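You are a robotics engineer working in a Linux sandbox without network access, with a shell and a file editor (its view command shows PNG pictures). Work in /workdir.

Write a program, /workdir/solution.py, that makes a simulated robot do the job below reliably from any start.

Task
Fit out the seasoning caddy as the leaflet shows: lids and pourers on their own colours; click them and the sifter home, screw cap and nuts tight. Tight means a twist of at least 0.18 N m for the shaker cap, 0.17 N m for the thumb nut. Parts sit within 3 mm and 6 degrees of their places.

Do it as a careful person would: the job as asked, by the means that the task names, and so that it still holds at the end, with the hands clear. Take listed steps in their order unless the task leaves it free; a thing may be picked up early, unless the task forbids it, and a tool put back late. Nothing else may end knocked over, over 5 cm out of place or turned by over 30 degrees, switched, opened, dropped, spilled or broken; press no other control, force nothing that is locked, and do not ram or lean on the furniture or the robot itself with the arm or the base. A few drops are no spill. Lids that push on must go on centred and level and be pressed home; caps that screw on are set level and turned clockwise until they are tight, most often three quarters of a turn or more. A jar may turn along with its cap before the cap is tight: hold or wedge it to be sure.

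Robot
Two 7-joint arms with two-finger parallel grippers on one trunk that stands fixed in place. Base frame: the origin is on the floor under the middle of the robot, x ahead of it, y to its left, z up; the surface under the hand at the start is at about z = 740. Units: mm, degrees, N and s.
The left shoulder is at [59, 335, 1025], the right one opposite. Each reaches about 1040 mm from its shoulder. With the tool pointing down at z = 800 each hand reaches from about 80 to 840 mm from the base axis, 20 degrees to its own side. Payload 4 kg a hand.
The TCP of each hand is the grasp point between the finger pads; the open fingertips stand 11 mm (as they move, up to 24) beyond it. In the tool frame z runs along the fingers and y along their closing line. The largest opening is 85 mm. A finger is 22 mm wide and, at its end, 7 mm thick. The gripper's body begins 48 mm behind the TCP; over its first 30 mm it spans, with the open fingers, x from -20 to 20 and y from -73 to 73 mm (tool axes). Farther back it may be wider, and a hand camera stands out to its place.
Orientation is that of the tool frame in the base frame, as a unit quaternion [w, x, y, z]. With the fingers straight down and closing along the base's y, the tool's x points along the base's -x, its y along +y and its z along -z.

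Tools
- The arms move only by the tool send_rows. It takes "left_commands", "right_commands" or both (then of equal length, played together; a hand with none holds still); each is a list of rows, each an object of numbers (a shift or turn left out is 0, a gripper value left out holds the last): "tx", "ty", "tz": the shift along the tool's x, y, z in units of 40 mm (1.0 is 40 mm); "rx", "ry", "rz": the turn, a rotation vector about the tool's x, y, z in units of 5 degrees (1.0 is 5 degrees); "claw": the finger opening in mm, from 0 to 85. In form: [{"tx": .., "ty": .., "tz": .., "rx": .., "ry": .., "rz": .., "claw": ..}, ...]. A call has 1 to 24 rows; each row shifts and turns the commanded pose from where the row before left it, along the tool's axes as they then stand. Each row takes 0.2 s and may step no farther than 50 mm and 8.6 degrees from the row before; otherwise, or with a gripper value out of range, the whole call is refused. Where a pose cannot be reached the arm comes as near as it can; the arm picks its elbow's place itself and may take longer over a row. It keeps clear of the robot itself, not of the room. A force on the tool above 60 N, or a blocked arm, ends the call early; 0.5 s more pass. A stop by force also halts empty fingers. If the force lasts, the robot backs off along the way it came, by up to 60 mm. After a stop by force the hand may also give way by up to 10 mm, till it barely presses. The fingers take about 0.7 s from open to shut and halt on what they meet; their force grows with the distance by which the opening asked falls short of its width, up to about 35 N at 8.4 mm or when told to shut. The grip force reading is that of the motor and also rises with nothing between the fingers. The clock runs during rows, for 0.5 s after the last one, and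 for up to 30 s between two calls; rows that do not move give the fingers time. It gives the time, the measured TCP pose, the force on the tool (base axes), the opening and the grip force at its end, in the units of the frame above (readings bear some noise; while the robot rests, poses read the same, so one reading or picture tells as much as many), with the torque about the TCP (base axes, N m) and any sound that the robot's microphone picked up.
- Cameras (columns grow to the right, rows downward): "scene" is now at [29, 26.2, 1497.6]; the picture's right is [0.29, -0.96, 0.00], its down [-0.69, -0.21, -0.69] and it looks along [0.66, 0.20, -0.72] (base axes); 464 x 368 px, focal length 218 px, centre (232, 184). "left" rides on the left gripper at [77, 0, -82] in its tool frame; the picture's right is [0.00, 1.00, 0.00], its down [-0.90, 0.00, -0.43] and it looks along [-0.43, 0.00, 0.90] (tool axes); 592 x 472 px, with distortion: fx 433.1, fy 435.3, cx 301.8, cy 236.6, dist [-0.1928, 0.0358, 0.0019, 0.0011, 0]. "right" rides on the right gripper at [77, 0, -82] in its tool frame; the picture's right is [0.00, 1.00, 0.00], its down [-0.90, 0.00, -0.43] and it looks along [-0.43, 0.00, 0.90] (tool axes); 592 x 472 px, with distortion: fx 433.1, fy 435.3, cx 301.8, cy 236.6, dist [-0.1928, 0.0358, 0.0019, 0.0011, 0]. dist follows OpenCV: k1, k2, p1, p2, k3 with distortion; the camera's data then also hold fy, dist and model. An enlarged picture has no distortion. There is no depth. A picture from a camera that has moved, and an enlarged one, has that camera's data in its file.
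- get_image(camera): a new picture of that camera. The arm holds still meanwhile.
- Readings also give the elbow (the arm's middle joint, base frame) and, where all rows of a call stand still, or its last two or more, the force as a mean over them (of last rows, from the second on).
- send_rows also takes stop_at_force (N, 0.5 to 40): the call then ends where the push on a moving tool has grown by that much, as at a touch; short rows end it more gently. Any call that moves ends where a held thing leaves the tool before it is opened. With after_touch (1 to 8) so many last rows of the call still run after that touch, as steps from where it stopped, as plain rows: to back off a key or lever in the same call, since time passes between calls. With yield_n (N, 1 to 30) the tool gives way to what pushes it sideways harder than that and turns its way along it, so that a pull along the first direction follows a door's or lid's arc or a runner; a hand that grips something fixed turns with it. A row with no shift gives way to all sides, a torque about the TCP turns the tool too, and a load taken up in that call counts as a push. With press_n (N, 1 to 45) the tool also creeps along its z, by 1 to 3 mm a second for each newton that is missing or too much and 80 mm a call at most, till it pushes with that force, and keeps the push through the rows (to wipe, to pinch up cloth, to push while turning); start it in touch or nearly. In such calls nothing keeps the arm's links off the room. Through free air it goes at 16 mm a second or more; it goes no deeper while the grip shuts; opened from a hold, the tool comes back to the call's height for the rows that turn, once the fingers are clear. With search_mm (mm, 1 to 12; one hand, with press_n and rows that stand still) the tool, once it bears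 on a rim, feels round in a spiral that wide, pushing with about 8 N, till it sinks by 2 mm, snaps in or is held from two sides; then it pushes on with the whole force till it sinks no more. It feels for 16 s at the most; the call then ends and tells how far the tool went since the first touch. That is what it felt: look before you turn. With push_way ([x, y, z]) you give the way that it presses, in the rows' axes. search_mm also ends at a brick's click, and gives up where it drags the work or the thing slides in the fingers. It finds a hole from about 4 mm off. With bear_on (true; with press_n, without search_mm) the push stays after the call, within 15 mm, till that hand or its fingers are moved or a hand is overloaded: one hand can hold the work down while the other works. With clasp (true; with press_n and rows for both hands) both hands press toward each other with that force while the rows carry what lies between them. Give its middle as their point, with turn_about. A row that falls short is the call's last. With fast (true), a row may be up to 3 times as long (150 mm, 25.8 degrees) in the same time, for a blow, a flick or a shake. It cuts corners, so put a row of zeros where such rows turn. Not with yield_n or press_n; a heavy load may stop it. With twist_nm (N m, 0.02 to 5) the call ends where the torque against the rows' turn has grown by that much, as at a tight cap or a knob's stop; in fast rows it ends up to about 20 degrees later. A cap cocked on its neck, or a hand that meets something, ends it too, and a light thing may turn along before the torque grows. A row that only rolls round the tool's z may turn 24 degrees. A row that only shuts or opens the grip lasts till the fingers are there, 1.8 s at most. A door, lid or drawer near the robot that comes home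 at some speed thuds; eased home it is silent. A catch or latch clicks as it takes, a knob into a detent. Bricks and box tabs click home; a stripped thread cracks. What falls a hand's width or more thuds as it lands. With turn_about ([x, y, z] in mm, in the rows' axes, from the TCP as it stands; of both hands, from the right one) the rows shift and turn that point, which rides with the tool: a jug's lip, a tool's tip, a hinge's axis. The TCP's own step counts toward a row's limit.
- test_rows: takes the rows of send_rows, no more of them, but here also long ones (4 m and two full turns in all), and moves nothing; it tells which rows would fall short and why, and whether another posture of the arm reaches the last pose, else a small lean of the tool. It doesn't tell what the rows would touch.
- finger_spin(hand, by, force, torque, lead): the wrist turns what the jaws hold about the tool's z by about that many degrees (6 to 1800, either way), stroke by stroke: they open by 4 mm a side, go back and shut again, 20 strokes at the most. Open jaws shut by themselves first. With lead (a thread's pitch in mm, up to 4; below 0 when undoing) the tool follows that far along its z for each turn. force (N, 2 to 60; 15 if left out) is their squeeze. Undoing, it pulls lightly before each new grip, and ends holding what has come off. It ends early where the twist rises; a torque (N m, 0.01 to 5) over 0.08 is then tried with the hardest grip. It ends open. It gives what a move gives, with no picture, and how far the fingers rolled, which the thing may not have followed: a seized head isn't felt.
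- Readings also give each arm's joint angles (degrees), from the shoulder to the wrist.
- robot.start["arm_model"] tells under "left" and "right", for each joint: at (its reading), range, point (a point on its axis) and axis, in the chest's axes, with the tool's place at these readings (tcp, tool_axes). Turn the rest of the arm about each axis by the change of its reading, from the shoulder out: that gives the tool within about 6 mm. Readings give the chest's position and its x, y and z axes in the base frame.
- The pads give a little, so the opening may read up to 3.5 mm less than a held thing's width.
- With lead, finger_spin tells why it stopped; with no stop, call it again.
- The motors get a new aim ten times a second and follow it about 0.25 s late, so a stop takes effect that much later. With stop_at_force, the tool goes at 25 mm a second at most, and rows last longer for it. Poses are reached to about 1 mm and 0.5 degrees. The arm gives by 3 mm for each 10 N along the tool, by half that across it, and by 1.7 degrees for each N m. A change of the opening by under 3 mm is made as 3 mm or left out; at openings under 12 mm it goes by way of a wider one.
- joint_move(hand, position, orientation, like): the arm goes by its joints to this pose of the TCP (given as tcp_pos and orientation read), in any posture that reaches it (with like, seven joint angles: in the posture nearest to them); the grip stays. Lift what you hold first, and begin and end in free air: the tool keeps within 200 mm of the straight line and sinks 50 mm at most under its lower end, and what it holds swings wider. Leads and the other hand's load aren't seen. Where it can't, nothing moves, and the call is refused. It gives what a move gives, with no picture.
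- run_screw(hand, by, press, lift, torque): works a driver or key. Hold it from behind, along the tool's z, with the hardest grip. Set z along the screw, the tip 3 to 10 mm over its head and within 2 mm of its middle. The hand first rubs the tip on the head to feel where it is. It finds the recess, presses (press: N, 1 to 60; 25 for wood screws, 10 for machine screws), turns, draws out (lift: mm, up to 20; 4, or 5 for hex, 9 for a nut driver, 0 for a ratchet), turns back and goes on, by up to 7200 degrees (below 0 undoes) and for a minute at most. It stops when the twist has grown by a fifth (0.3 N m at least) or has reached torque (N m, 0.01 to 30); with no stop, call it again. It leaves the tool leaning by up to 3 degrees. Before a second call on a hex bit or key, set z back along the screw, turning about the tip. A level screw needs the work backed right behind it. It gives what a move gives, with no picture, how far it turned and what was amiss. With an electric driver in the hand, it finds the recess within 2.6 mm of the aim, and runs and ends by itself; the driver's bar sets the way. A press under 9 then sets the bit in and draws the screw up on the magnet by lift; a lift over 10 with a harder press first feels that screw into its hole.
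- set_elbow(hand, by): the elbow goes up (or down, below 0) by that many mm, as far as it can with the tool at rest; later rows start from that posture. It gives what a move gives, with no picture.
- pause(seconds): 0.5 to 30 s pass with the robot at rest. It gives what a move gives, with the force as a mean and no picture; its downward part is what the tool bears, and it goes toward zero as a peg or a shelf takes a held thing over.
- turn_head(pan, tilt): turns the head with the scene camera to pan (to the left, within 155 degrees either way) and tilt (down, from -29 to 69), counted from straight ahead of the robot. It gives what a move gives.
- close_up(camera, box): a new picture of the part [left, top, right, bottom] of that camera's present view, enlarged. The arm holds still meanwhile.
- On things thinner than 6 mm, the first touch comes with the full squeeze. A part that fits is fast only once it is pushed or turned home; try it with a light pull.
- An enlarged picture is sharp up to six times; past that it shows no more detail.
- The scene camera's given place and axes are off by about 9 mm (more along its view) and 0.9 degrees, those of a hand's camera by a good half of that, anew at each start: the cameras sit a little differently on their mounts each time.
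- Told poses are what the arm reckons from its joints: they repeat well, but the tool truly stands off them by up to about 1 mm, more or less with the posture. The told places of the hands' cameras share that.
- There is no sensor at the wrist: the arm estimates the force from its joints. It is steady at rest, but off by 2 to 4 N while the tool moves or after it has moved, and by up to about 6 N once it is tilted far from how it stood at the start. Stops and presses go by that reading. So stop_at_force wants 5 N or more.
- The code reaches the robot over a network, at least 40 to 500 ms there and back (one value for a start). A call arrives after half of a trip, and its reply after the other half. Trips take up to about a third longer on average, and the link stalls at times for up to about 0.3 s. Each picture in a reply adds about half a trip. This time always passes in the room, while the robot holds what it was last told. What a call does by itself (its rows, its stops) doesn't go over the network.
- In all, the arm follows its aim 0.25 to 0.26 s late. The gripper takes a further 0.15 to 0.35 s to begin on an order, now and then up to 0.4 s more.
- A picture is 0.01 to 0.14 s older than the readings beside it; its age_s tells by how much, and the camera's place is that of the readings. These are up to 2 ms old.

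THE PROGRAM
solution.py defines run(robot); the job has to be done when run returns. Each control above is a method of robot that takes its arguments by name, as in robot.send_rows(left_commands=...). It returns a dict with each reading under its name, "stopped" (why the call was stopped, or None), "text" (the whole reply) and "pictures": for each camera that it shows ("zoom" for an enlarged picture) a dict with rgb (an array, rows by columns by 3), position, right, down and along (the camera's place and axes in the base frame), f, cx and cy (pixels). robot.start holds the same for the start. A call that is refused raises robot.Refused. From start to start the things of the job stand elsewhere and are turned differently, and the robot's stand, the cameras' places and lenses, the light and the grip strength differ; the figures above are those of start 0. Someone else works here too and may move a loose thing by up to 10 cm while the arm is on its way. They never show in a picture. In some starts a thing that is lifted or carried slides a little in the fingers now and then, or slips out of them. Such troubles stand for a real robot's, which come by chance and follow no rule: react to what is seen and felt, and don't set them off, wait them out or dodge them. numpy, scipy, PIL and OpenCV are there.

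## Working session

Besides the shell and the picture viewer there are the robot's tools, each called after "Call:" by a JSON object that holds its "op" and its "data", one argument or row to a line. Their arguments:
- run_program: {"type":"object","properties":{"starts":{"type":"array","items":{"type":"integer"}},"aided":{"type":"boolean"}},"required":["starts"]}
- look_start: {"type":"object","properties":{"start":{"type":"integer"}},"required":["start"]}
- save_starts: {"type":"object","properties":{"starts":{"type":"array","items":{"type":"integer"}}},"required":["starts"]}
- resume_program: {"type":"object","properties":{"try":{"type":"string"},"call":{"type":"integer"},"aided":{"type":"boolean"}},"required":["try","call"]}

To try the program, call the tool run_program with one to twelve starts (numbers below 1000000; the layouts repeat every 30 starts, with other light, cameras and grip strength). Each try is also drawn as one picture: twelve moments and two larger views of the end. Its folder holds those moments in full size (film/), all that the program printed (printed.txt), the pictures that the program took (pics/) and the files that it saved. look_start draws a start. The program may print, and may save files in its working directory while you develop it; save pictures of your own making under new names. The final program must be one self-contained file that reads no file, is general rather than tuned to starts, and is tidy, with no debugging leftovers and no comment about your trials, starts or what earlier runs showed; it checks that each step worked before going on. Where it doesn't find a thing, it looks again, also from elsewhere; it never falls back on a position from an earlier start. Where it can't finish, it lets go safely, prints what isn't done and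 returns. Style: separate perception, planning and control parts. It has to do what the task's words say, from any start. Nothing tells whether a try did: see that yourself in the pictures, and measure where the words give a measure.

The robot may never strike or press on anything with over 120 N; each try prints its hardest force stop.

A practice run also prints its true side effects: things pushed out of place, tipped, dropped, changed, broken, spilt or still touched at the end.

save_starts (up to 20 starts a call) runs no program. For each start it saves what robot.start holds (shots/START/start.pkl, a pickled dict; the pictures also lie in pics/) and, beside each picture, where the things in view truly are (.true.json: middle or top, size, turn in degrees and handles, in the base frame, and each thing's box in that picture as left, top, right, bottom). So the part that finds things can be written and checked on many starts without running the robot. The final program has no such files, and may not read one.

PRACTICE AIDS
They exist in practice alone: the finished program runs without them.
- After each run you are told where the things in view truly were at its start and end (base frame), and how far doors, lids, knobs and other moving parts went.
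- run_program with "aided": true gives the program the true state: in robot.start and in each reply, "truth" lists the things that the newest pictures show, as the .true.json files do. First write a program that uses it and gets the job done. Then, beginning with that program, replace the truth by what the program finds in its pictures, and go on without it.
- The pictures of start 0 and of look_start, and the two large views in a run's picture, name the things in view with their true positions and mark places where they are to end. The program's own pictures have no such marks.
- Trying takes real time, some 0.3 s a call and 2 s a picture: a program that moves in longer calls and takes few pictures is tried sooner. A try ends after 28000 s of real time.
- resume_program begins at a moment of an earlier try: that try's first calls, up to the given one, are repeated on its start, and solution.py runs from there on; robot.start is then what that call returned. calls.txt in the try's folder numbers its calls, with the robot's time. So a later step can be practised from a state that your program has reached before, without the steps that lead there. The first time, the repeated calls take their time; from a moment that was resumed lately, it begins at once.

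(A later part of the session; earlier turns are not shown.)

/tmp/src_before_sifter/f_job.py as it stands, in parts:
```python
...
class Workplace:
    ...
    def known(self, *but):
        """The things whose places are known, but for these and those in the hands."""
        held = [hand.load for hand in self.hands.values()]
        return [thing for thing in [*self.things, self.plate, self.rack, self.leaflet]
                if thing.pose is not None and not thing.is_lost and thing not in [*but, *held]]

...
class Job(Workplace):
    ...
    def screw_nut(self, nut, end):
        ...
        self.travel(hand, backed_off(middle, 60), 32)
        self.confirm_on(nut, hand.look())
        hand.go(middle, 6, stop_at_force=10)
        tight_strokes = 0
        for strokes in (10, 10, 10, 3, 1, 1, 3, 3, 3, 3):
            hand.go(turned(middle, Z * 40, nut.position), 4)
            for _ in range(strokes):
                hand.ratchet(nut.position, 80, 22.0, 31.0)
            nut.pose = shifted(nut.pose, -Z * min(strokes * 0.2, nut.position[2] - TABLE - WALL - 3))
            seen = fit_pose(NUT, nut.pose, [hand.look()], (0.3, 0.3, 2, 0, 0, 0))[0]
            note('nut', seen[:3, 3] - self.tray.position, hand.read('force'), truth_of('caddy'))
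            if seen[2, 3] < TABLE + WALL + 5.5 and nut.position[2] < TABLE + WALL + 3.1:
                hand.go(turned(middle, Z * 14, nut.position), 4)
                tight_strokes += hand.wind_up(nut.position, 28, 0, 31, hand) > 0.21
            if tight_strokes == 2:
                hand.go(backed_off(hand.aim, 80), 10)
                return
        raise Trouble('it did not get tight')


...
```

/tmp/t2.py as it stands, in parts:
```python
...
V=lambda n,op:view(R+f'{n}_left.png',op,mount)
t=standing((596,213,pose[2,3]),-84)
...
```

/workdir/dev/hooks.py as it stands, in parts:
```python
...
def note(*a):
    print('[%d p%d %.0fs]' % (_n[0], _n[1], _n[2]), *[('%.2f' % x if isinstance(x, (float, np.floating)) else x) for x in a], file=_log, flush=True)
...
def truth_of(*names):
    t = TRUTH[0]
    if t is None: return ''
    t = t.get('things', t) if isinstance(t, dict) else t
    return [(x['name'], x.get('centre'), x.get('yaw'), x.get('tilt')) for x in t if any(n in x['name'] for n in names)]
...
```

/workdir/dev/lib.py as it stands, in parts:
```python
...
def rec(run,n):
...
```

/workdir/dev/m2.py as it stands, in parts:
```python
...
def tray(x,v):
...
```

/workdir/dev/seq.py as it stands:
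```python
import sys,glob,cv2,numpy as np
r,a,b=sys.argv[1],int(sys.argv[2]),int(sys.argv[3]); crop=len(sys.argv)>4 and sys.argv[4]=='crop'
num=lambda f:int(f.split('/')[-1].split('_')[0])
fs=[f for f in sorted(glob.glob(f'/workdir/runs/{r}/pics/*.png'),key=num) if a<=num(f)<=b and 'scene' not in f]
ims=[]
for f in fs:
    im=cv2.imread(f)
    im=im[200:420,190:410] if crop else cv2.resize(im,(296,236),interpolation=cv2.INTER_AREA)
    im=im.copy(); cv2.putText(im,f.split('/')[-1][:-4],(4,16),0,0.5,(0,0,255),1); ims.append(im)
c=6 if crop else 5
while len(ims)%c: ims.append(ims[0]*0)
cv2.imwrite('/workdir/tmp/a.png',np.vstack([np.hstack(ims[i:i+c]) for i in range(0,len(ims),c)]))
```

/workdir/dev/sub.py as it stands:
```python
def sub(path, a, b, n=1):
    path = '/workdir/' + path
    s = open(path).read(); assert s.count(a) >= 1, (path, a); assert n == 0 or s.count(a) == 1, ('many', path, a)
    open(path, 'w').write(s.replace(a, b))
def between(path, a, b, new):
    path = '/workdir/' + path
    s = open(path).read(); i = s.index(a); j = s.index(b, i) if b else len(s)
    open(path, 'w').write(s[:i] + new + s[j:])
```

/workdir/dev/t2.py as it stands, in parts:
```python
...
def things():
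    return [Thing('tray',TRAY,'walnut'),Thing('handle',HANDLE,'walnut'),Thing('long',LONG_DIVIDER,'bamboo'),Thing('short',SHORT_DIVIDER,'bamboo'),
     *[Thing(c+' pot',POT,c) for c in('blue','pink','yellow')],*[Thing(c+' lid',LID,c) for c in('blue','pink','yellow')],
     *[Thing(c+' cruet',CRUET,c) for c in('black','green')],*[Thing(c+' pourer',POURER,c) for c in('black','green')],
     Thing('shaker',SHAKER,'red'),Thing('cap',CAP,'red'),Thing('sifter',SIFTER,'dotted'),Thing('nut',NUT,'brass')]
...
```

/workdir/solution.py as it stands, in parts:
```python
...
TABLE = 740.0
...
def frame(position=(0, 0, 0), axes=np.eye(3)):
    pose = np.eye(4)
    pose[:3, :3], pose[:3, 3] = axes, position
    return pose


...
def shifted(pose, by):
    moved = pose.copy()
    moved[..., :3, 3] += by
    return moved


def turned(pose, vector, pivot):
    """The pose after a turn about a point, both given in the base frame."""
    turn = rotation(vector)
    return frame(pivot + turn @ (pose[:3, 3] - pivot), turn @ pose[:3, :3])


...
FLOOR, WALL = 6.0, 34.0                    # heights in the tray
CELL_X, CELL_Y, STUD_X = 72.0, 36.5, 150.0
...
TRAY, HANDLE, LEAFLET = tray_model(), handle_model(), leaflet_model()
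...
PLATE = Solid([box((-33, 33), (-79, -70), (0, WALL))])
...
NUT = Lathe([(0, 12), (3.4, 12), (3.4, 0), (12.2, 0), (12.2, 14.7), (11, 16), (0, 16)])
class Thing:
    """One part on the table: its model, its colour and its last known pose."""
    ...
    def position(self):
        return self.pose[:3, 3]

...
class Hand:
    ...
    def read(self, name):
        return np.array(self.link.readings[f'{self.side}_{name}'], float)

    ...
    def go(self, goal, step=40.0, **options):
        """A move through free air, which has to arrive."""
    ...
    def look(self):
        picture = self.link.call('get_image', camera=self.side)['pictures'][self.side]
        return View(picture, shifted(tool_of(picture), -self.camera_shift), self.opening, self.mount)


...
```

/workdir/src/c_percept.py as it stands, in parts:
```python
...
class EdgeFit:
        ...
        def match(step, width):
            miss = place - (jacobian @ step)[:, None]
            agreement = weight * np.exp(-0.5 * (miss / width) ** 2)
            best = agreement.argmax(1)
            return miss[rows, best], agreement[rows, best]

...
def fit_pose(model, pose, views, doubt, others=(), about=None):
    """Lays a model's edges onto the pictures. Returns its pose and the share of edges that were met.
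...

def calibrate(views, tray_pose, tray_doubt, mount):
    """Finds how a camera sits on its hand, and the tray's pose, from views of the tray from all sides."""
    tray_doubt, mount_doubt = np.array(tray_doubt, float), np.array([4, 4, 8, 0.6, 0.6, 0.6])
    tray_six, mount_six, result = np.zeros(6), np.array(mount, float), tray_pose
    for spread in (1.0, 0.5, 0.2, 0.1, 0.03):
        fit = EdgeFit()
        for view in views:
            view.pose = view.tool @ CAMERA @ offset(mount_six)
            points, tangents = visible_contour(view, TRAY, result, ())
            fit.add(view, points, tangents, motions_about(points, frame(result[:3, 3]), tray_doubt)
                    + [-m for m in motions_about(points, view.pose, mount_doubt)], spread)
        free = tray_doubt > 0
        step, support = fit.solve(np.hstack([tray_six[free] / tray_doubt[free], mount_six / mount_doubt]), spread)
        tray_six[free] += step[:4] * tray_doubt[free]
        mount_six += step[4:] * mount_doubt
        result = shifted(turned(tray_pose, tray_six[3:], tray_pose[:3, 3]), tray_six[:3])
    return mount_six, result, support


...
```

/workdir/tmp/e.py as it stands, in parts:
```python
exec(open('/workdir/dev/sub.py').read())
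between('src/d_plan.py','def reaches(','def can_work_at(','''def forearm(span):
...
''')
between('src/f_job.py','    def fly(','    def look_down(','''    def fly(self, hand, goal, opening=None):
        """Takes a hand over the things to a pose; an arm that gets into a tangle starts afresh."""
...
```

```bash
cd /workdir && cat > /tmp/p3.py <<'EOF'
exec(open('/workdir/dev/sub.py').read())
between('src/f_job.py', "            nut.pose = shifted(nut.pose, -Z * min(strokes * 0.2", "                hand.go(turned(middle, Z * 14",
"""            seat = TABLE + WALL + 3
            nut.pose = shifted(nut.pose, -Z * min(strokes * 0.2, nut.position[2] - seat))
            seen = nut_seen(hand.look(), nut, end, self.tray, self.known(self.tray))
            note('nut', seen[:3, 3] - self.tray.position, hand.read('force'), truth_of('caddy'))
            if seen[2, 3] < seat + 2.5 and nut.position[2] < seat + 0.1:
""")
sub('src/c_percept.py', "def calibrate(views", '''def nut_seen(view, nut, end, tray, others):
    """A nut's pose on the stud at that end of the tray; the tray may have shifted a little, so it is fitted first."""
    tray_pose = fit_pose(TRAY, tray.pose, [view], (2, 2, 0, 0, 0, 0.3), others, frame(nut.position))[0]
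    guess = tray_pose @ frame((end * STUD_X, 0, nut.position[2] - tray.position[2]))
    return fit_pose(NUT, guess, [view], (0.3, 0.3, 2, 0, 0, 0))[0]


def calibrate(views''')
EOF
python3 /tmp/p3.py && cat >> /tmp/t2.py <<'EOF'
print('===')
T=Thing('t',TRAY,'walnut'); T.pose=t
for end,m in ((-1,835),(1,919),(1,951),(1,1003)):
    n=Thing('n',NUT,'brass'); n.pose=t@frame((end*STUD_X,0,37)); print(m,nut_seen(V(m,31),n,end,T,[h,n])[2,3]-t[2,3])
v=rec('042_start48',int([re.match(r'\[\d+ p(\d+)',l)[1] for l in open('/workdir/runs/042_start48/log.txt') if '] nut [' in l][-1]))
pl=Thing('p',PLATE,'brass'); pl.pose=v.things[0].pose
n=min(v.things[18:],key=lambda n:np.linalg.norm(n.position-v.tool[:3,3])); print(nut_seen(v,n,1,v.things[0],v.things[1:]+[pl])[2,3]-740)
EOF
python3 /tmp/t2.py | sed -n '/===/,$p'; python3 dev/build.py final && python3 dev/lint.py; awk 'length>120' solution.py; diff /tmp/final_v1.py solution.py; grep -n "get_image" runs/043_start20/calls.txt | sed -n 48,75p | cut -d: -f2 | tr '\n' ';'; ls runs/043_start20/pics/*.png | sed 's/.*\///' | sort -n | sed -n 55,85p | tr '\n' ' '
```

```text
===
835 37.44260233700527
919 37.22777203198666
951 37.18598386238216
1003 37.1265927580381
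37.191060352686236
UNUSED run
UNUSED GLOBAL run
['open']
646a647,653
> def nut_seen(view, nut, end, tray, others):
>     """A nut's pose on the stud at that end of the tray; the tray may have shifted a little, so it is fitted first."""
>     tray_pose = fit_pose(TRAY, tray.pose, [view], (2, 2, 0, 0, 0, 0.3), others, frame(nut.position))[0]
>     guess = tray_pose @ frame((end * STUD_X, 0, nut.position[2] - tray.position[2]))
>     return fit_pose(NUT, guess, [view], (0.3, 0.3, 2, 0, 0, 0))[0]
> 
> 
2358,2360c2365,2368
<             nut.pose = shifted(nut.pose, -Z * min(strokes * 0.2, nut.position[2] - TABLE - WALL - 3))
<             seen = fit_pose(NUT, nut.pose, [hand.look()], (0.3, 0.3, 2, 0, 0, 0))[0]
<             if seen[2, 3] < TABLE + WALL + 5.5 and nut.position[2] < TABLE + WALL + 3.1:
---
>             seat = TABLE + WALL + 3
>             nut.pose = shifted(nut.pose, -Z * min(strokes * 0.2, nut.position[2] - seat))
>             seen = nut_seen(hand.look(), nut, end, self.tray, self.known(self.tray))
>             if seen[2, 3] < seat + 2.5 and nut.position[2] < seat + 0.1:
195 399.6 s get_image;199 405.0 s get_image;203 412.0 s get_image;211 423.0 s get_image;213 426.3 s get_image;218 432.2 s get_image;222 438.2 s get_image;230 449.0 s get_image;232 453.0 s get_image;236 459.7 s get_image;240 465.9 s get_image;248 476.9 s get_image;253 488.0 s get_image;255 489.8 s get_image;259 494.8 s get_image;263 501.3 s get_image;273 512.4 s get_image;285 529.8 s get_image;287 531.3 s get_image;291 536.4 s get_image;295 542.6 s get_image;305 553.5 s get_image;317 570.8 s get_image;321 576.0 s get_image;325 582.8 s get_image;335 594.1 s get_image;346 610.4 s get_image;351 616.4 s get_image;249_right.png 254_right.png 258_right.png 267_right.png 269_right.png 273_right.png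 277_right.png 286_right.png 291_left.png 293_left.png 297_left.png 302_left.png 312_left.png 325_left.png 327_left.png 331_left.png 335_left.png 345_left.png 358_left.png 362_left.png 366_left.png 377_left.png 388_left.png 393_left.png 398_left.png 408_left.png 439_left.png 506_left.png 524_left.png 527_left.png 531_left.png 
```

```bash
cd /workdir && cp solution.py /tmp/final_v2.py; python3 dev/seq.py 043_start20 610 690
```

```text
(no output)
```

View /workdir/tmp/a.png

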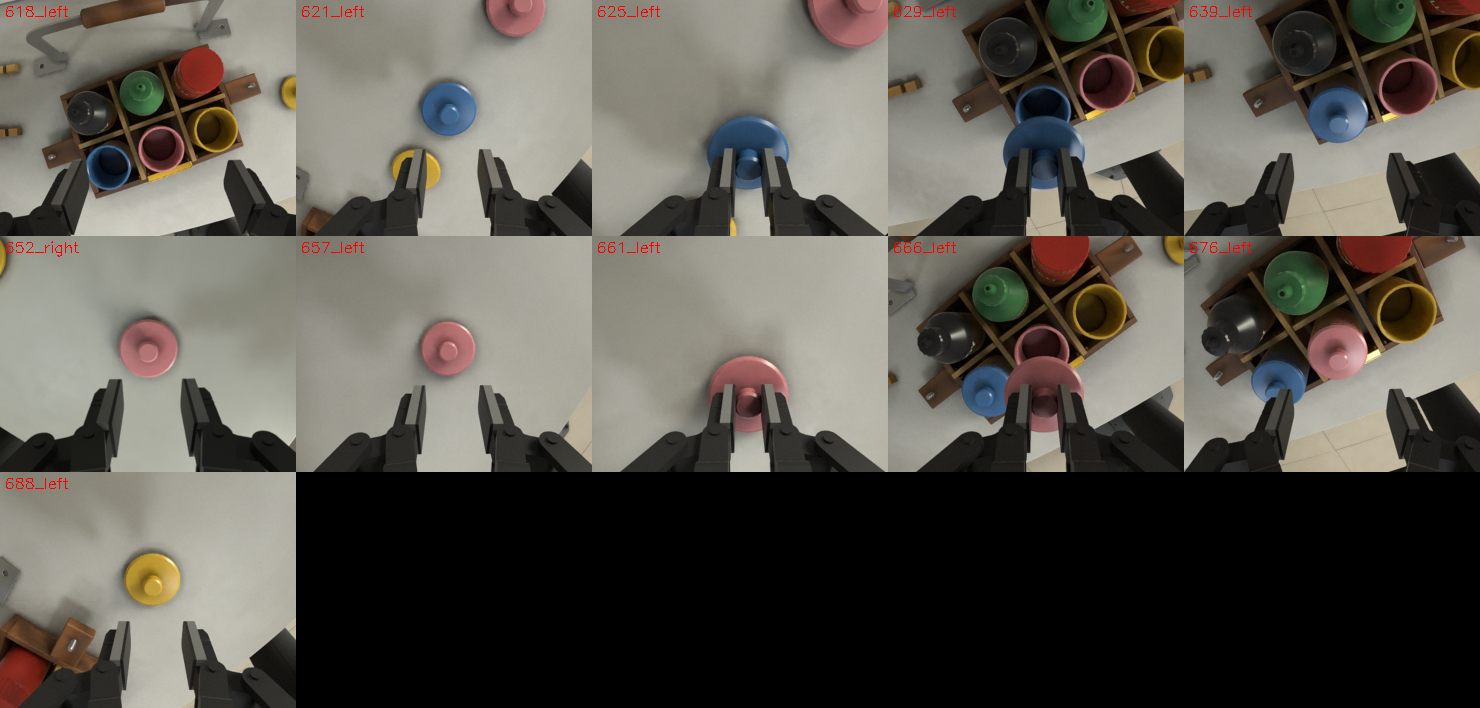

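Call:
{"op": "run_program", "data": {
  "starts": [24,25,26,27,28,29]
}}

```text
start 24: the program ran to its end; ended at 1389 s after 798 calls; force stops 0; side effects: none; picture: runs/044_start24/film.png
truly, at the start (base frame, mm): caddy tray middle [603.0, 199.0, 764.0], turned -84.0 degrees; long divider middle [621.0, 449.0, 767.0], turned -7.0 degrees; short divider middle [626.0, 490.0, 767.0], turned -7.0 degrees; short divider middle [631.0, 532.0, 767.0], turned -7.0 degrees; salt pot middle [672.0, -236.0, 772.0], turned -97.0 degrees; sugar pot middle [680.0, -29.0, 772.0], turned -91.0 degrees; pepper pot middle [679.0, -115.0, 772.0], turned -106.0 degrees; soy cruet middle [782.0, -129.0, 785.0], turned -95.0 degrees; vinegar cruet middle [765.0, -51.0, 785.0], turned -74.0 degrees; chilli shaker middle [772.0, -256.0, 780.0], turned -105.0 degrees; carrying handle middle [769.0, 228.0, 801.0], turned -97.0 degrees; pot lid middle [579.0, -132.0, 753.0], turned -99.0 degrees; pot lid middle [580.0, -251.0, 753.0], turned -88.0 degrees; pot lid middle [597.0, -24.0, 753.0], turned -97.0 degrees; pourer middle [474.0, 85.0, 755.0], turned -120.0 degrees; pourer middle [461.0, -65.0, 755.0], turned -61.0 degrees
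truly, at the end (base frame, mm): caddy tray middle [598.0, 201.0, 764.0], turned -82.0 degrees; long divider middle [599.0, 201.0, 767.0], turned -82.0 degrees; short divider middle [594.0, 237.0, 767.0], turned 7.0 degrees; short divider middle [604.0, 166.0, 767.0], turned 8.0 degrees; salt pot middle [552.0, 267.0, 778.0], turned -59.0 degrees; sugar pot middle [562.0, 196.0, 778.0], turned -70.0 degrees; pepper pot middle [571.0, 125.0, 778.0], turned -78.0 degrees; soy cruet middle [624.0, 278.0, 791.0], turned -87.0 degrees; vinegar cruet middle [635.0, 206.0, 791.0], turned -56.0 degrees; chilli shaker middle [644.0, 134.0, 786.0], turned -131.0 degrees; carrying handle middle [599.0, 202.0, 835.0], turned -82.0 degrees; pot lid middle [552.0, 267.0, 817.0], turned -59.0 degrees; pot lid middle [562.0, 196.0, 817.0], turned -56.0 degrees; pot lid middle [571.0, 125.0, 818.0], turned -86.0 degrees; pourer middle [624.0, 278.0, 843.0], turned -88.0 degrees; pourer middle [635.0, 206.0, 843.0], turned -30.0 degrees
The caddy is fitted out.

start 25: the program ran to its end; ended at 1506 s after 834 calls; force stops 0; side effects: none; picture: runs/044_start25/film.png
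truly, at the start (base frame, mm): caddy tray middle [589.0, 210.0, 764.0], turned -81.0 degrees; long divider middle [570.0, 455.0, 767.0], turned 0.0 degrees; short divider middle [569.0, 497.0, 767.0], turned 0.0 degrees; short divider middle [569.0, 539.0, 767.0], turned 0.0 degrees; salt pot middle [700.0, -245.0, 772.0], turned -101.0 degrees; sugar pot middle [705.0, -31.0, 772.0], turned -79.0 degrees; pepper pot middle [673.0, -112.0, 772.0], turned -88.0 degrees; soy cruet middle [801.0, -128.0, 785.0], turned -114.0 degrees; vinegar cruet middle [790.0, -14.0, 785.0], turned -94.0 degrees; chilli shaker middle [788.0, -237.0, 780.0], turned -75.0 degrees; carrying handle middle [759.0, 247.0, 801.0], turned -90.0 degrees; pot lid middle [589.0, -126.0, 753.0], turned -77.0 degrees; pot lid middle [615.0, -239.0, 753.0], turned -88.0 degrees; pot lid middle [598.0, -11.0, 753.0], turned -94.0 degrees; pourer middle [492.0, -44.0, 755.0], turned -68.0 degrees; pourer middle [479.0, -127.0, 755.0], turned -77.0 degrees
truly, at the end (base frame, mm): caddy tray middle [596.0, 211.0, 764.0], turned -80.0 degrees; long divider middle [597.0, 211.0, 767.0], turned -80.0 degrees; short divider middle [591.0, 247.0, 767.0], turned 10.0 degrees; short divider middle [603.0, 175.0, 767.0], turned 9.0 degrees; salt pot middle [550.0, 274.0, 778.0], turned -63.0 degrees; sugar pot middle [560.0, 206.0, 778.0], turned -60.0 degrees; pepper pot middle [573.0, 134.0, 778.0], turned -58.0 degrees; soy cruet middle [622.0, 287.0, 791.0], turned -84.0 degrees; vinegar cruet middle [632.0, 216.0, 791.0], turned -75.0 degrees; chilli shaker middle [644.0, 145.0, 786.0], turned -97.0 degrees; carrying handle middle [597.0, 212.0, 835.0], turned -81.0 degrees; pot lid middle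 [550.0, 274.0, 817.0], turned -37.0 degrees; pot lid middle [561.0, 206.0, 818.0], turned -47.0 degrees; pot lid middle [573.0, 134.0, 818.0], turned -83.0 degrees; shaker cap middle [644.0, 145.0, 825.0], turned -166.0 degrees; thumb nut middle [447.0, 524.0, 748.0], turned -62.0 degrees
Setback with the thumb nut: the thumb nut did not go down.
Setback with the thumb nut: the thumb nut did not go down.
Setback with the thumb nut: the thumb nut did not go down.
Setback with the thumb nut: the thumb nut did not go down.
Stopped: the thumb nut could not be fitted. Not done: thumb nut.

start 26: the program ran to its end; ended at 4844 s after 2374 calls; force stops 0; side effects: none; picture: runs/044_start26/film.png
truly, at the start (base frame, mm): caddy tray middle [578.0, 221.0, 764.0], turned -88.0 degrees; long divider middle [696.0, 449.0, 767.0], turned -3.0 degrees; short divider middle [698.0, 491.0, 767.0], turned -3.0 degrees; short divider middle [700.0, 533.0, 767.0], turned -3.0 degrees; salt pot middle [663.0, -196.0, 772.0], turned -90.0 degrees; sugar pot middle [674.0, -22.0, 772.0], turned -86.0 degrees; pepper pot middle [665.0, -107.0, 772.0], turned -91.0 degrees; soy cruet middle [789.0, -118.0, 785.0], turned -108.0 degrees; vinegar cruet middle [779.0, -38.0, 785.0], turned -80.0 degrees; chilli shaker middle [889.0, -150.0, 780.0], turned -126.0 degrees; carrying handle middle [770.0, 185.0, 801.0], turned -78.0 degrees; pot lid middle [587.0, -113.0, 753.0], turned -93.0 degrees; pot lid middle [575.0, -189.0, 753.0], turned -87.0 degrees; pot lid middle [578.0, -25.0, 753.0], turned -84.0 degrees; pourer middle [487.0, 8.0, 755.0], turned -67.0 degrees; pourer middle [492.0, -86.0, 755.0], turned -73.0 degrees
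truly, at the end (base frame, mm): caddy tray middle [577.0, 233.0, 764.0], turned -86.0 degrees; long divider middle [578.0, 233.0, 767.0], turned -86.0 degrees; short divider middle [575.0, 269.0, 767.0], turned 4.0 degrees; short divider middle [581.0, 197.0, 767.0], turned 4.0 degrees; salt pot middle [536.0, 301.0, 778.0], turned -76.0 degrees; sugar pot middle [541.0, 230.0, 778.0], turned -71.0 degrees; pepper pot middle [547.0, 160.0, 778.0], turned -77.0 degrees; soy cruet middle [610.0, 308.0, 791.0], turned -76.0 degrees; vinegar cruet middle [615.0, 236.0, 791.0], turned -56.0 degrees; chilli shaker middle [619.0, 163.0, 786.0], turned -155.0 degrees; carrying handle middle [578.0, 234.0, 835.0], turned -86.0 degrees; pot lid middle [535.0, 301.0, 818.0], turned -53.0 degrees; pot lid middle [541.0, 229.0, 818.0], turned -58.0 degrees; pot lid middle [547.0, 159.0, 818.0], turned -64.0 degrees; pourer middle [610.0, 308.0, 843.0], turned -35.0 degrees; shaker cap middle [619.0, 163.0, 825.0], turned 154.0 degrees
Setback with the thumb nut: the left hand was stopped in row 8 (left hand): the held thing left the tool.
Setback with the thumb nut: the thumb nut could not be gripped.
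Setback with the thumb nut: the thumb nut could not be gripped.
Setback with the thumb nut: the thumb nut could not be gripped.
Setback with the thumb nut: the left hand was stopped in row 4 (left hand): the held thing left the tool.
Setback with the thumb nut: the left hand was stopped in row 4 (left hand): the held thing left the tool.
Setback with the thumb nut: the left hand was stopped in row 4 (left hand): the held thing left the tool.
Setback with the thumb nut: the thumb nut could not be gripped.
Stopped: the thumb nut could not be fitted. Not done: thumb nut.

start 27: the program ran to its end; ended at 1540 s after 902 calls; force stops 0; side effects: none; picture: runs/044_start27/film.png
truly, at the start (base frame, mm): caddy tray middle [599.0, 218.0, 764.0], turned -92.0 degrees; long divider middle [665.0, 434.0, 767.0], turned 2.0 degrees; short divider middle [663.0, 476.0, 767.0], turned 2.0 degrees; short divider middle [662.0, 518.0, 767.0], turned 2.0 degrees; salt pot middle [693.0, -220.0, 772.0], turned -78.0 degrees; sugar pot middle [670.0, -24.0, 772.0], turned -109.0 degrees; pepper pot middle [678.0, -136.0, 772.0], turned -95.0 degrees; soy cruet middle [783.0, -146.0, 785.0], turned -114.0 degrees; vinegar cruet middle [756.0, 7.0, 785.0], turned -83.0 degrees; chilli shaker middle [873.0, -157.0, 780.0], turned -110.0 degrees; carrying handle middle [776.0, 219.0, 801.0], turned -87.0 degrees; pot lid middle [591.0, -134.0, 753.0], turned -88.0 degrees; pot lid middle [572.0, -258.0, 753.0], turned -102.0 degrees; pot lid middle [590.0, -28.0, 753.0], turned -91.0 degrees; pourer middle [455.0, -24.0, 755.0], turned -92.0 degrees; pourer middle [499.0, -121.0, 755.0], turned -117.0 degrees
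truly, at the end (base frame, mm): caddy tray middle [611.0, 225.0, 764.0], turned -91.0 degrees; long divider middle [612.0, 225.0, 767.0], turned -91.0 degrees; short divider middle [612.0, 261.0, 767.0], turned -1.0 degrees; short divider middle [612.0, 189.0, 767.0], turned -1.0 degrees; salt pot middle [578.0, 296.0, 778.0], turned -58.0 degrees; sugar pot middle [576.0, 226.0, 778.0], turned -99.0 degrees; pepper pot middle [574.0, 153.0, 778.0], turned -76.0 degrees; soy cruet middle [649.0, 296.0, 791.0], turned -103.0 degrees; vinegar cruet middle [649.0, 225.0, 791.0], turned -94.0 degrees; chilli shaker middle [647.0, 153.0, 786.0], turned -160.0 degrees; carrying handle middle [612.0, 225.0, 835.0], turned -91.0 degrees; pot lid middle [578.0, 296.0, 818.0], turned -49.0 degrees; pot lid middle [576.0, 226.0, 818.0], turned -72.0 degrees; pot lid middle [574.0, 153.0, 817.0], turned -71.0 degrees; pourer middle [649.0, 296.0, 843.0], turned -50.0 degrees; pourer middle [649.0, 225.0, 843.0], turned -70.0 degrees
Setback with the thumb nut: the left hand was stopped in row 5 (left hand): the held thing left the tool.
Setback with the thumb nut: the thumb nut did not go down.
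The caddy is fitted out.

start 28: the program ran to its end; ended at 1665 s after 839 calls; force stops 0; side effects: none; picture: runs/044_start28/film.png
truly, at the start (base frame, mm): caddy tray middle [574.0, 201.0, 764.0], turned -73.0 degrees; long divider middle [721.0, 455.0, 767.0], turned -3.0 degrees; short divider middle [723.0, 497.0, 767.0], turned -3.0 degrees; short divider middle [725.0, 538.0, 767.0], turned -3.0 degrees; salt pot middle [724.0, -248.0, 772.0], turned -72.0 degrees; sugar pot middle [687.0, -33.0, 772.0], turned -85.0 degrees; pepper pot middle [683.0, -129.0, 772.0], turned -100.0 degrees; soy cruet middle [783.0, -116.0, 785.0], turned -105.0 degrees; vinegar cruet middle [770.0, -35.0, 785.0], turned -90.0 degrees; chilli shaker middle [875.0, -158.0, 780.0], turned -121.0 degrees; carrying handle middle [769.0, 170.0, 801.0], turned -89.0 degrees; pot lid middle [591.0, -125.0, 753.0], turned -72.0 degrees; pot lid middle [628.0, -214.0, 753.0], turned -106.0 degrees; pot lid middle [599.0, -44.0, 753.0], turned -93.0 degrees; pourer middle [456.0, -58.0, 755.0], turned -122.0 degrees; pourer middle [449.0, -133.0, 755.0], turned -92.0 degrees
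truly, at the end (base frame, mm): caddy tray middle [569.0, 212.0, 764.0], turned -72.0 degrees; long divider middle [570.0, 212.0, 767.0], turned -72.0 degrees; short divider middle [560.0, 247.0, 767.0], turned 18.0 degrees; short divider middle [581.0, 178.0, 767.0], turned 18.0 degrees; salt pot middle [512.0, 269.0, 778.0], turned -24.0 degrees; sugar pot middle [536.0, 201.0, 778.0], turned -67.0 degrees; pepper pot middle [558.0, 133.0, 778.0], turned -72.0 degrees; soy cruet middle [582.0, 293.0, 791.0], turned -77.0 degrees; vinegar cruet middle [605.0, 224.0, 791.0], turned -73.0 degrees; chilli shaker middle [627.0, 154.0, 786.0], turned -146.0 degrees; carrying handle middle [571.0, 213.0, 835.0], turned -72.0 degrees; pot lid middle [512.0, 269.0, 817.0], turned -32.0 degrees; pot lid middle [536.0, 201.0, 818.0], turned -76.0 degrees; pot lid middle [558.0, 132.0, 818.0], turned -83.0 degrees; pourer middle [582.0, 293.0, 843.0], turned -81.0 degrees; pourer middle [605.0, 224.0, 843.0], turned -50.0 degrees
The caddy is fitted out.

start 29: the program ran to its end; ended at 1491 s after 834 calls; force stops 0; side effects: none; picture: runs/044_start29/film.png
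truly, at the start (base frame, mm): caddy tray middle [601.0, 209.0, 764.0], turned -102.0 degrees; long divider middle [658.0, 439.0, 767.0], turned 5.0 degrees; short divider middle [654.0, 480.0, 767.0], turned 5.0 degrees; short divider middle [650.0, 522.0, 767.0], turned 5.0 degrees; salt pot middle [708.0, -213.0, 772.0], turned -74.0 degrees; sugar pot middle [675.0, -25.0, 772.0], turned -81.0 degrees; pepper pot middle [688.0, -108.0, 772.0], turned -95.0 degrees; soy cruet middle [870.0, -38.0, 785.0], turned -73.0 degrees; vinegar cruet middle [767.0, -70.0, 785.0], turned -87.0 degrees; chilli shaker middle [877.0, -144.0, 780.0], turned -92.0 degrees; carrying handle middle [750.0, 200.0, 801.0], turned -90.0 degrees; pot lid middle [595.0, -125.0, 753.0], turned -79.0 degrees; pot lid middle [607.0, -211.0, 753.0], turned -80.0 degrees; pot lid middle [579.0, -39.0, 753.0], turned -98.0 degrees; pourer middle [501.0, -24.0, 755.0], turned -76.0 degrees; pourer middle [458.0, -125.0, 755.0], turned -72.0 degrees
truly, at the end (base frame, mm): caddy tray middle [609.0, 212.0, 764.0], turned -101.0 degrees; long divider middle [609.0, 211.0, 767.0], turned -101.0 degrees; short divider middle [617.0, 247.0, 767.0], turned -11.0 degrees; short divider middle [603.0, 176.0, 767.0], turned -11.0 degrees; salt pot middle [587.0, 288.0, 778.0], turned -65.0 degrees; sugar pot middle [573.0, 218.0, 778.0], turned -92.0 degrees; pepper pot middle [561.0, 147.0, 778.0], turned -86.0 degrees; soy cruet middle [658.0, 275.0, 791.0], turned -34.0 degrees; vinegar cruet middle [644.0, 205.0, 791.0], turned -68.0 degrees; chilli shaker middle [631.0, 134.0, 786.0], turned -145.0 degrees; carrying handle middle [609.0, 212.0, 835.0], turned -101.0 degrees; pot lid middle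 [587.0, 288.0, 818.0], turned -40.0 degrees; pot lid middle [573.0, 218.0, 818.0], turned -50.0 degrees; pot lid middle [560.0, 147.0, 818.0], turned -89.0 degrees; pourer middle [658.0, 275.0, 843.0], turned -46.0 degrees; pourer middle [644.0, 205.0, 843.0], turned -42.0 degrees
The caddy is fitted out.
```

```bash
cd /workdir; for r in 25 26 27; do echo $r; ls runs/044_start$r/pics/*.png | sed 's/.*\///; s/_left.png/l/; s/_right.png/r/' | sort -n | awk '$1+0>660' | head -110 | tr '\n' ' '; echo; done; python3 dev/seq.py 044_start25 730 1100 crop
```

```text
25
664l 667l 671l 676l 687l 700l 713l 726l 748l 770l 773l 777l 783l 799l 801l 805l 809l 815l 831l 833l 836l 840l 846l 863l 865l 868l 872l 878l 
26
661l 664l 669l 674l 684l 698l 710l 723l 745l 767l 770l 774l 780l 782l 785l 788l 791l 794l 796l 798l 801l 804l 806l 809l 812l 815l 817l 819l 821l 824l 827l 829l 831l 837l 841l 854l 857l 860l 863l 865l 871l 875l 886l 889l 893l 896l 898l 904l 908l 919l 922l 925l 928l 930l 936l 940l 951l 954l 957l 960l 962l 968l 972l 983l 986l 989l 992l 994l 1001l 1005l 1016l 1019l 1022l 1025l 1027l 1033l 1037l 1047l 1050l 1053l 1057l 1059l 1065l 1069l 1080l 1083l 1086l 1089l 1091l 1094l 1096l 1102l 1106l 1118l 1121l 1124l 1127l 1129l 1135l 1139l 1150l 1153l 1156l 1159l 1161l 1167l 1171l 1183l 1186l 1189l 
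27
673l 676l 680l 685l 688l 691l 694l 697l 700l 702l 705l 708l 712l 717l 730l 743l 756l 769l 791l 812l 815l 820l 826l 843l 845l 848l 852l 857l 868l 881l 894l 906l 929l 950l 960l 
```

View /workdir/tmp/a.png

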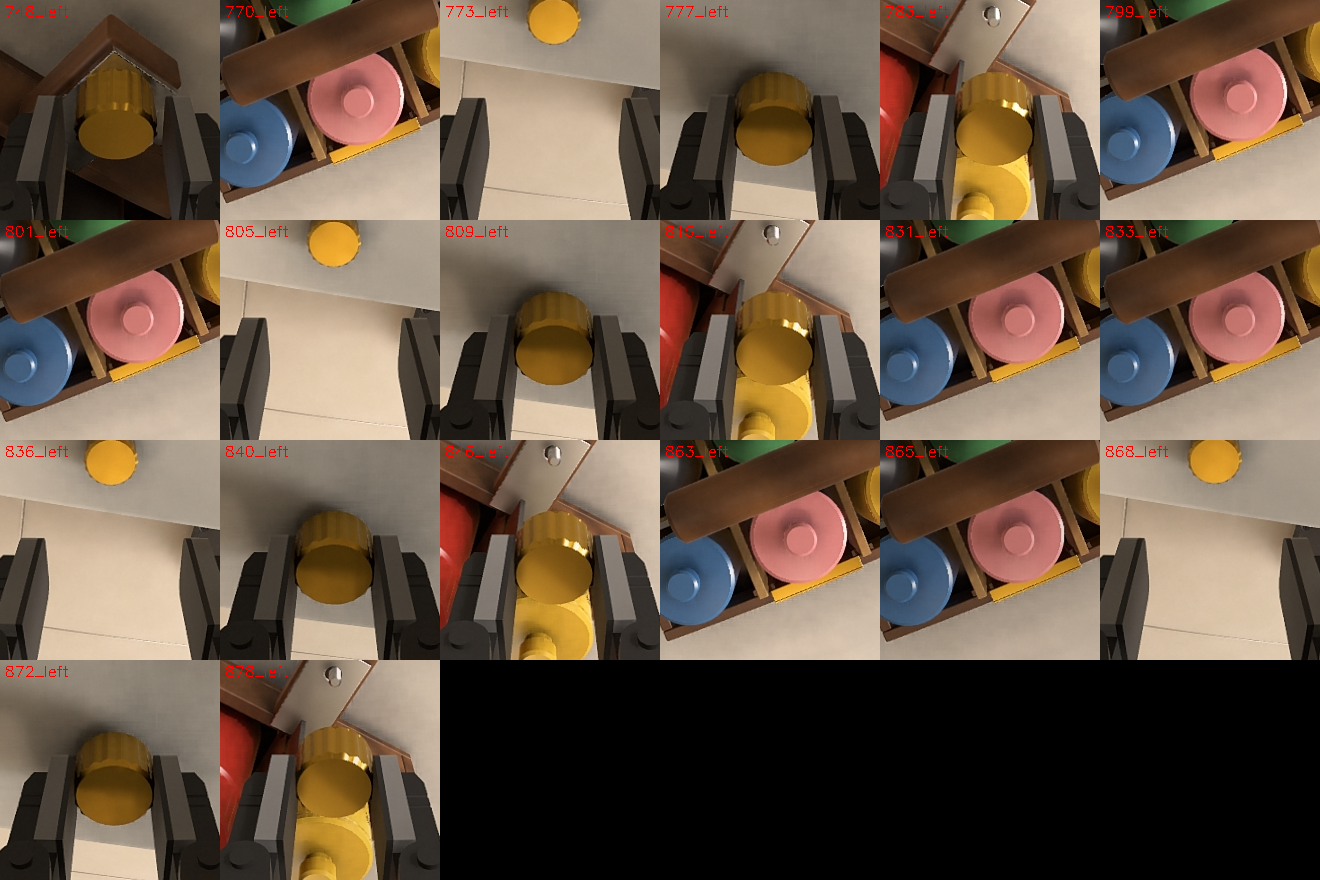

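```bash
cd /workdir && python3 dev/seq.py 044_start26 767 875; cp tmp/a.png tmp/b.png; ls runs/044_start26/pics/*.png | sed 's/.*\///; s/_left.png/l/; s/_right.png/r/' | sort -n | awk '$1+0>1189' | tr '\n' ' ' | cut -c1-900; cat runs/044_start26/pics/{837,841,854,871,875}_left.json | cut -c1-130 | tr '}' '\n' | cut -c1-140
```

```text
1192l 1194l 1200l 1204l 1215l 1218l 1221l 1224l 1226l 1232l 1236l 1248l 1251l 1254l 1257l 1259l 1265l 1269l 1280l 1283l 1286l 1289l 1291l 1297l 1301l 1312l 1315l 1318l 1322l 1324l 1330l 1334l 1344l 1347l 1350l 1353l 1355l 1358l 1360l 1366l 1370l 1381l 1384l 1387l 1390l 1392l 1399l 1403l 1413l 1416l 1419l 1422l 1424l 1430l 1434l 1445l 1448l 1451l 1454l 1456l 1462l 1466l 1478l 1481l 1484l 1487l 1489l 1495l 1499l 1510l 1513l 1516l 1519l 1521l 1527l 1531l 1542l 1545l 1548l 1551l 1553l 1560l 1564l 1575l 1578l 1581l 1584l 1586l 1592l 1596l 1607l 1610l 1613l 1616l 1618l 1621l 1623l 1629l 1633l 1645l 1648l 1651l 1654l 1656l 1662l 1666l 1677l 1680l 1683l 1686l 1688l 1694l 1698l 1709l 1712l 1715l 1718l 1720l 1726l 1730l 1742l 1745l 1748l 1751l 1753l 1759l 1763l 1767l 1769l 1772l 1775l 1778l 1780l 1782l 1785l 1791l 1795l 1807l 1810l 1813l 1815l 1817l 1823l 1828l 1839l 1842l 1845l 1847l 1849l 1856l 
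{"position": [606.4, 645.2, 837.1], "right": [0.9988, -0.0484, -0.0021], "down": [-0.016, -0.3709, 0.9285], "along": [-0.0457, -0.
```

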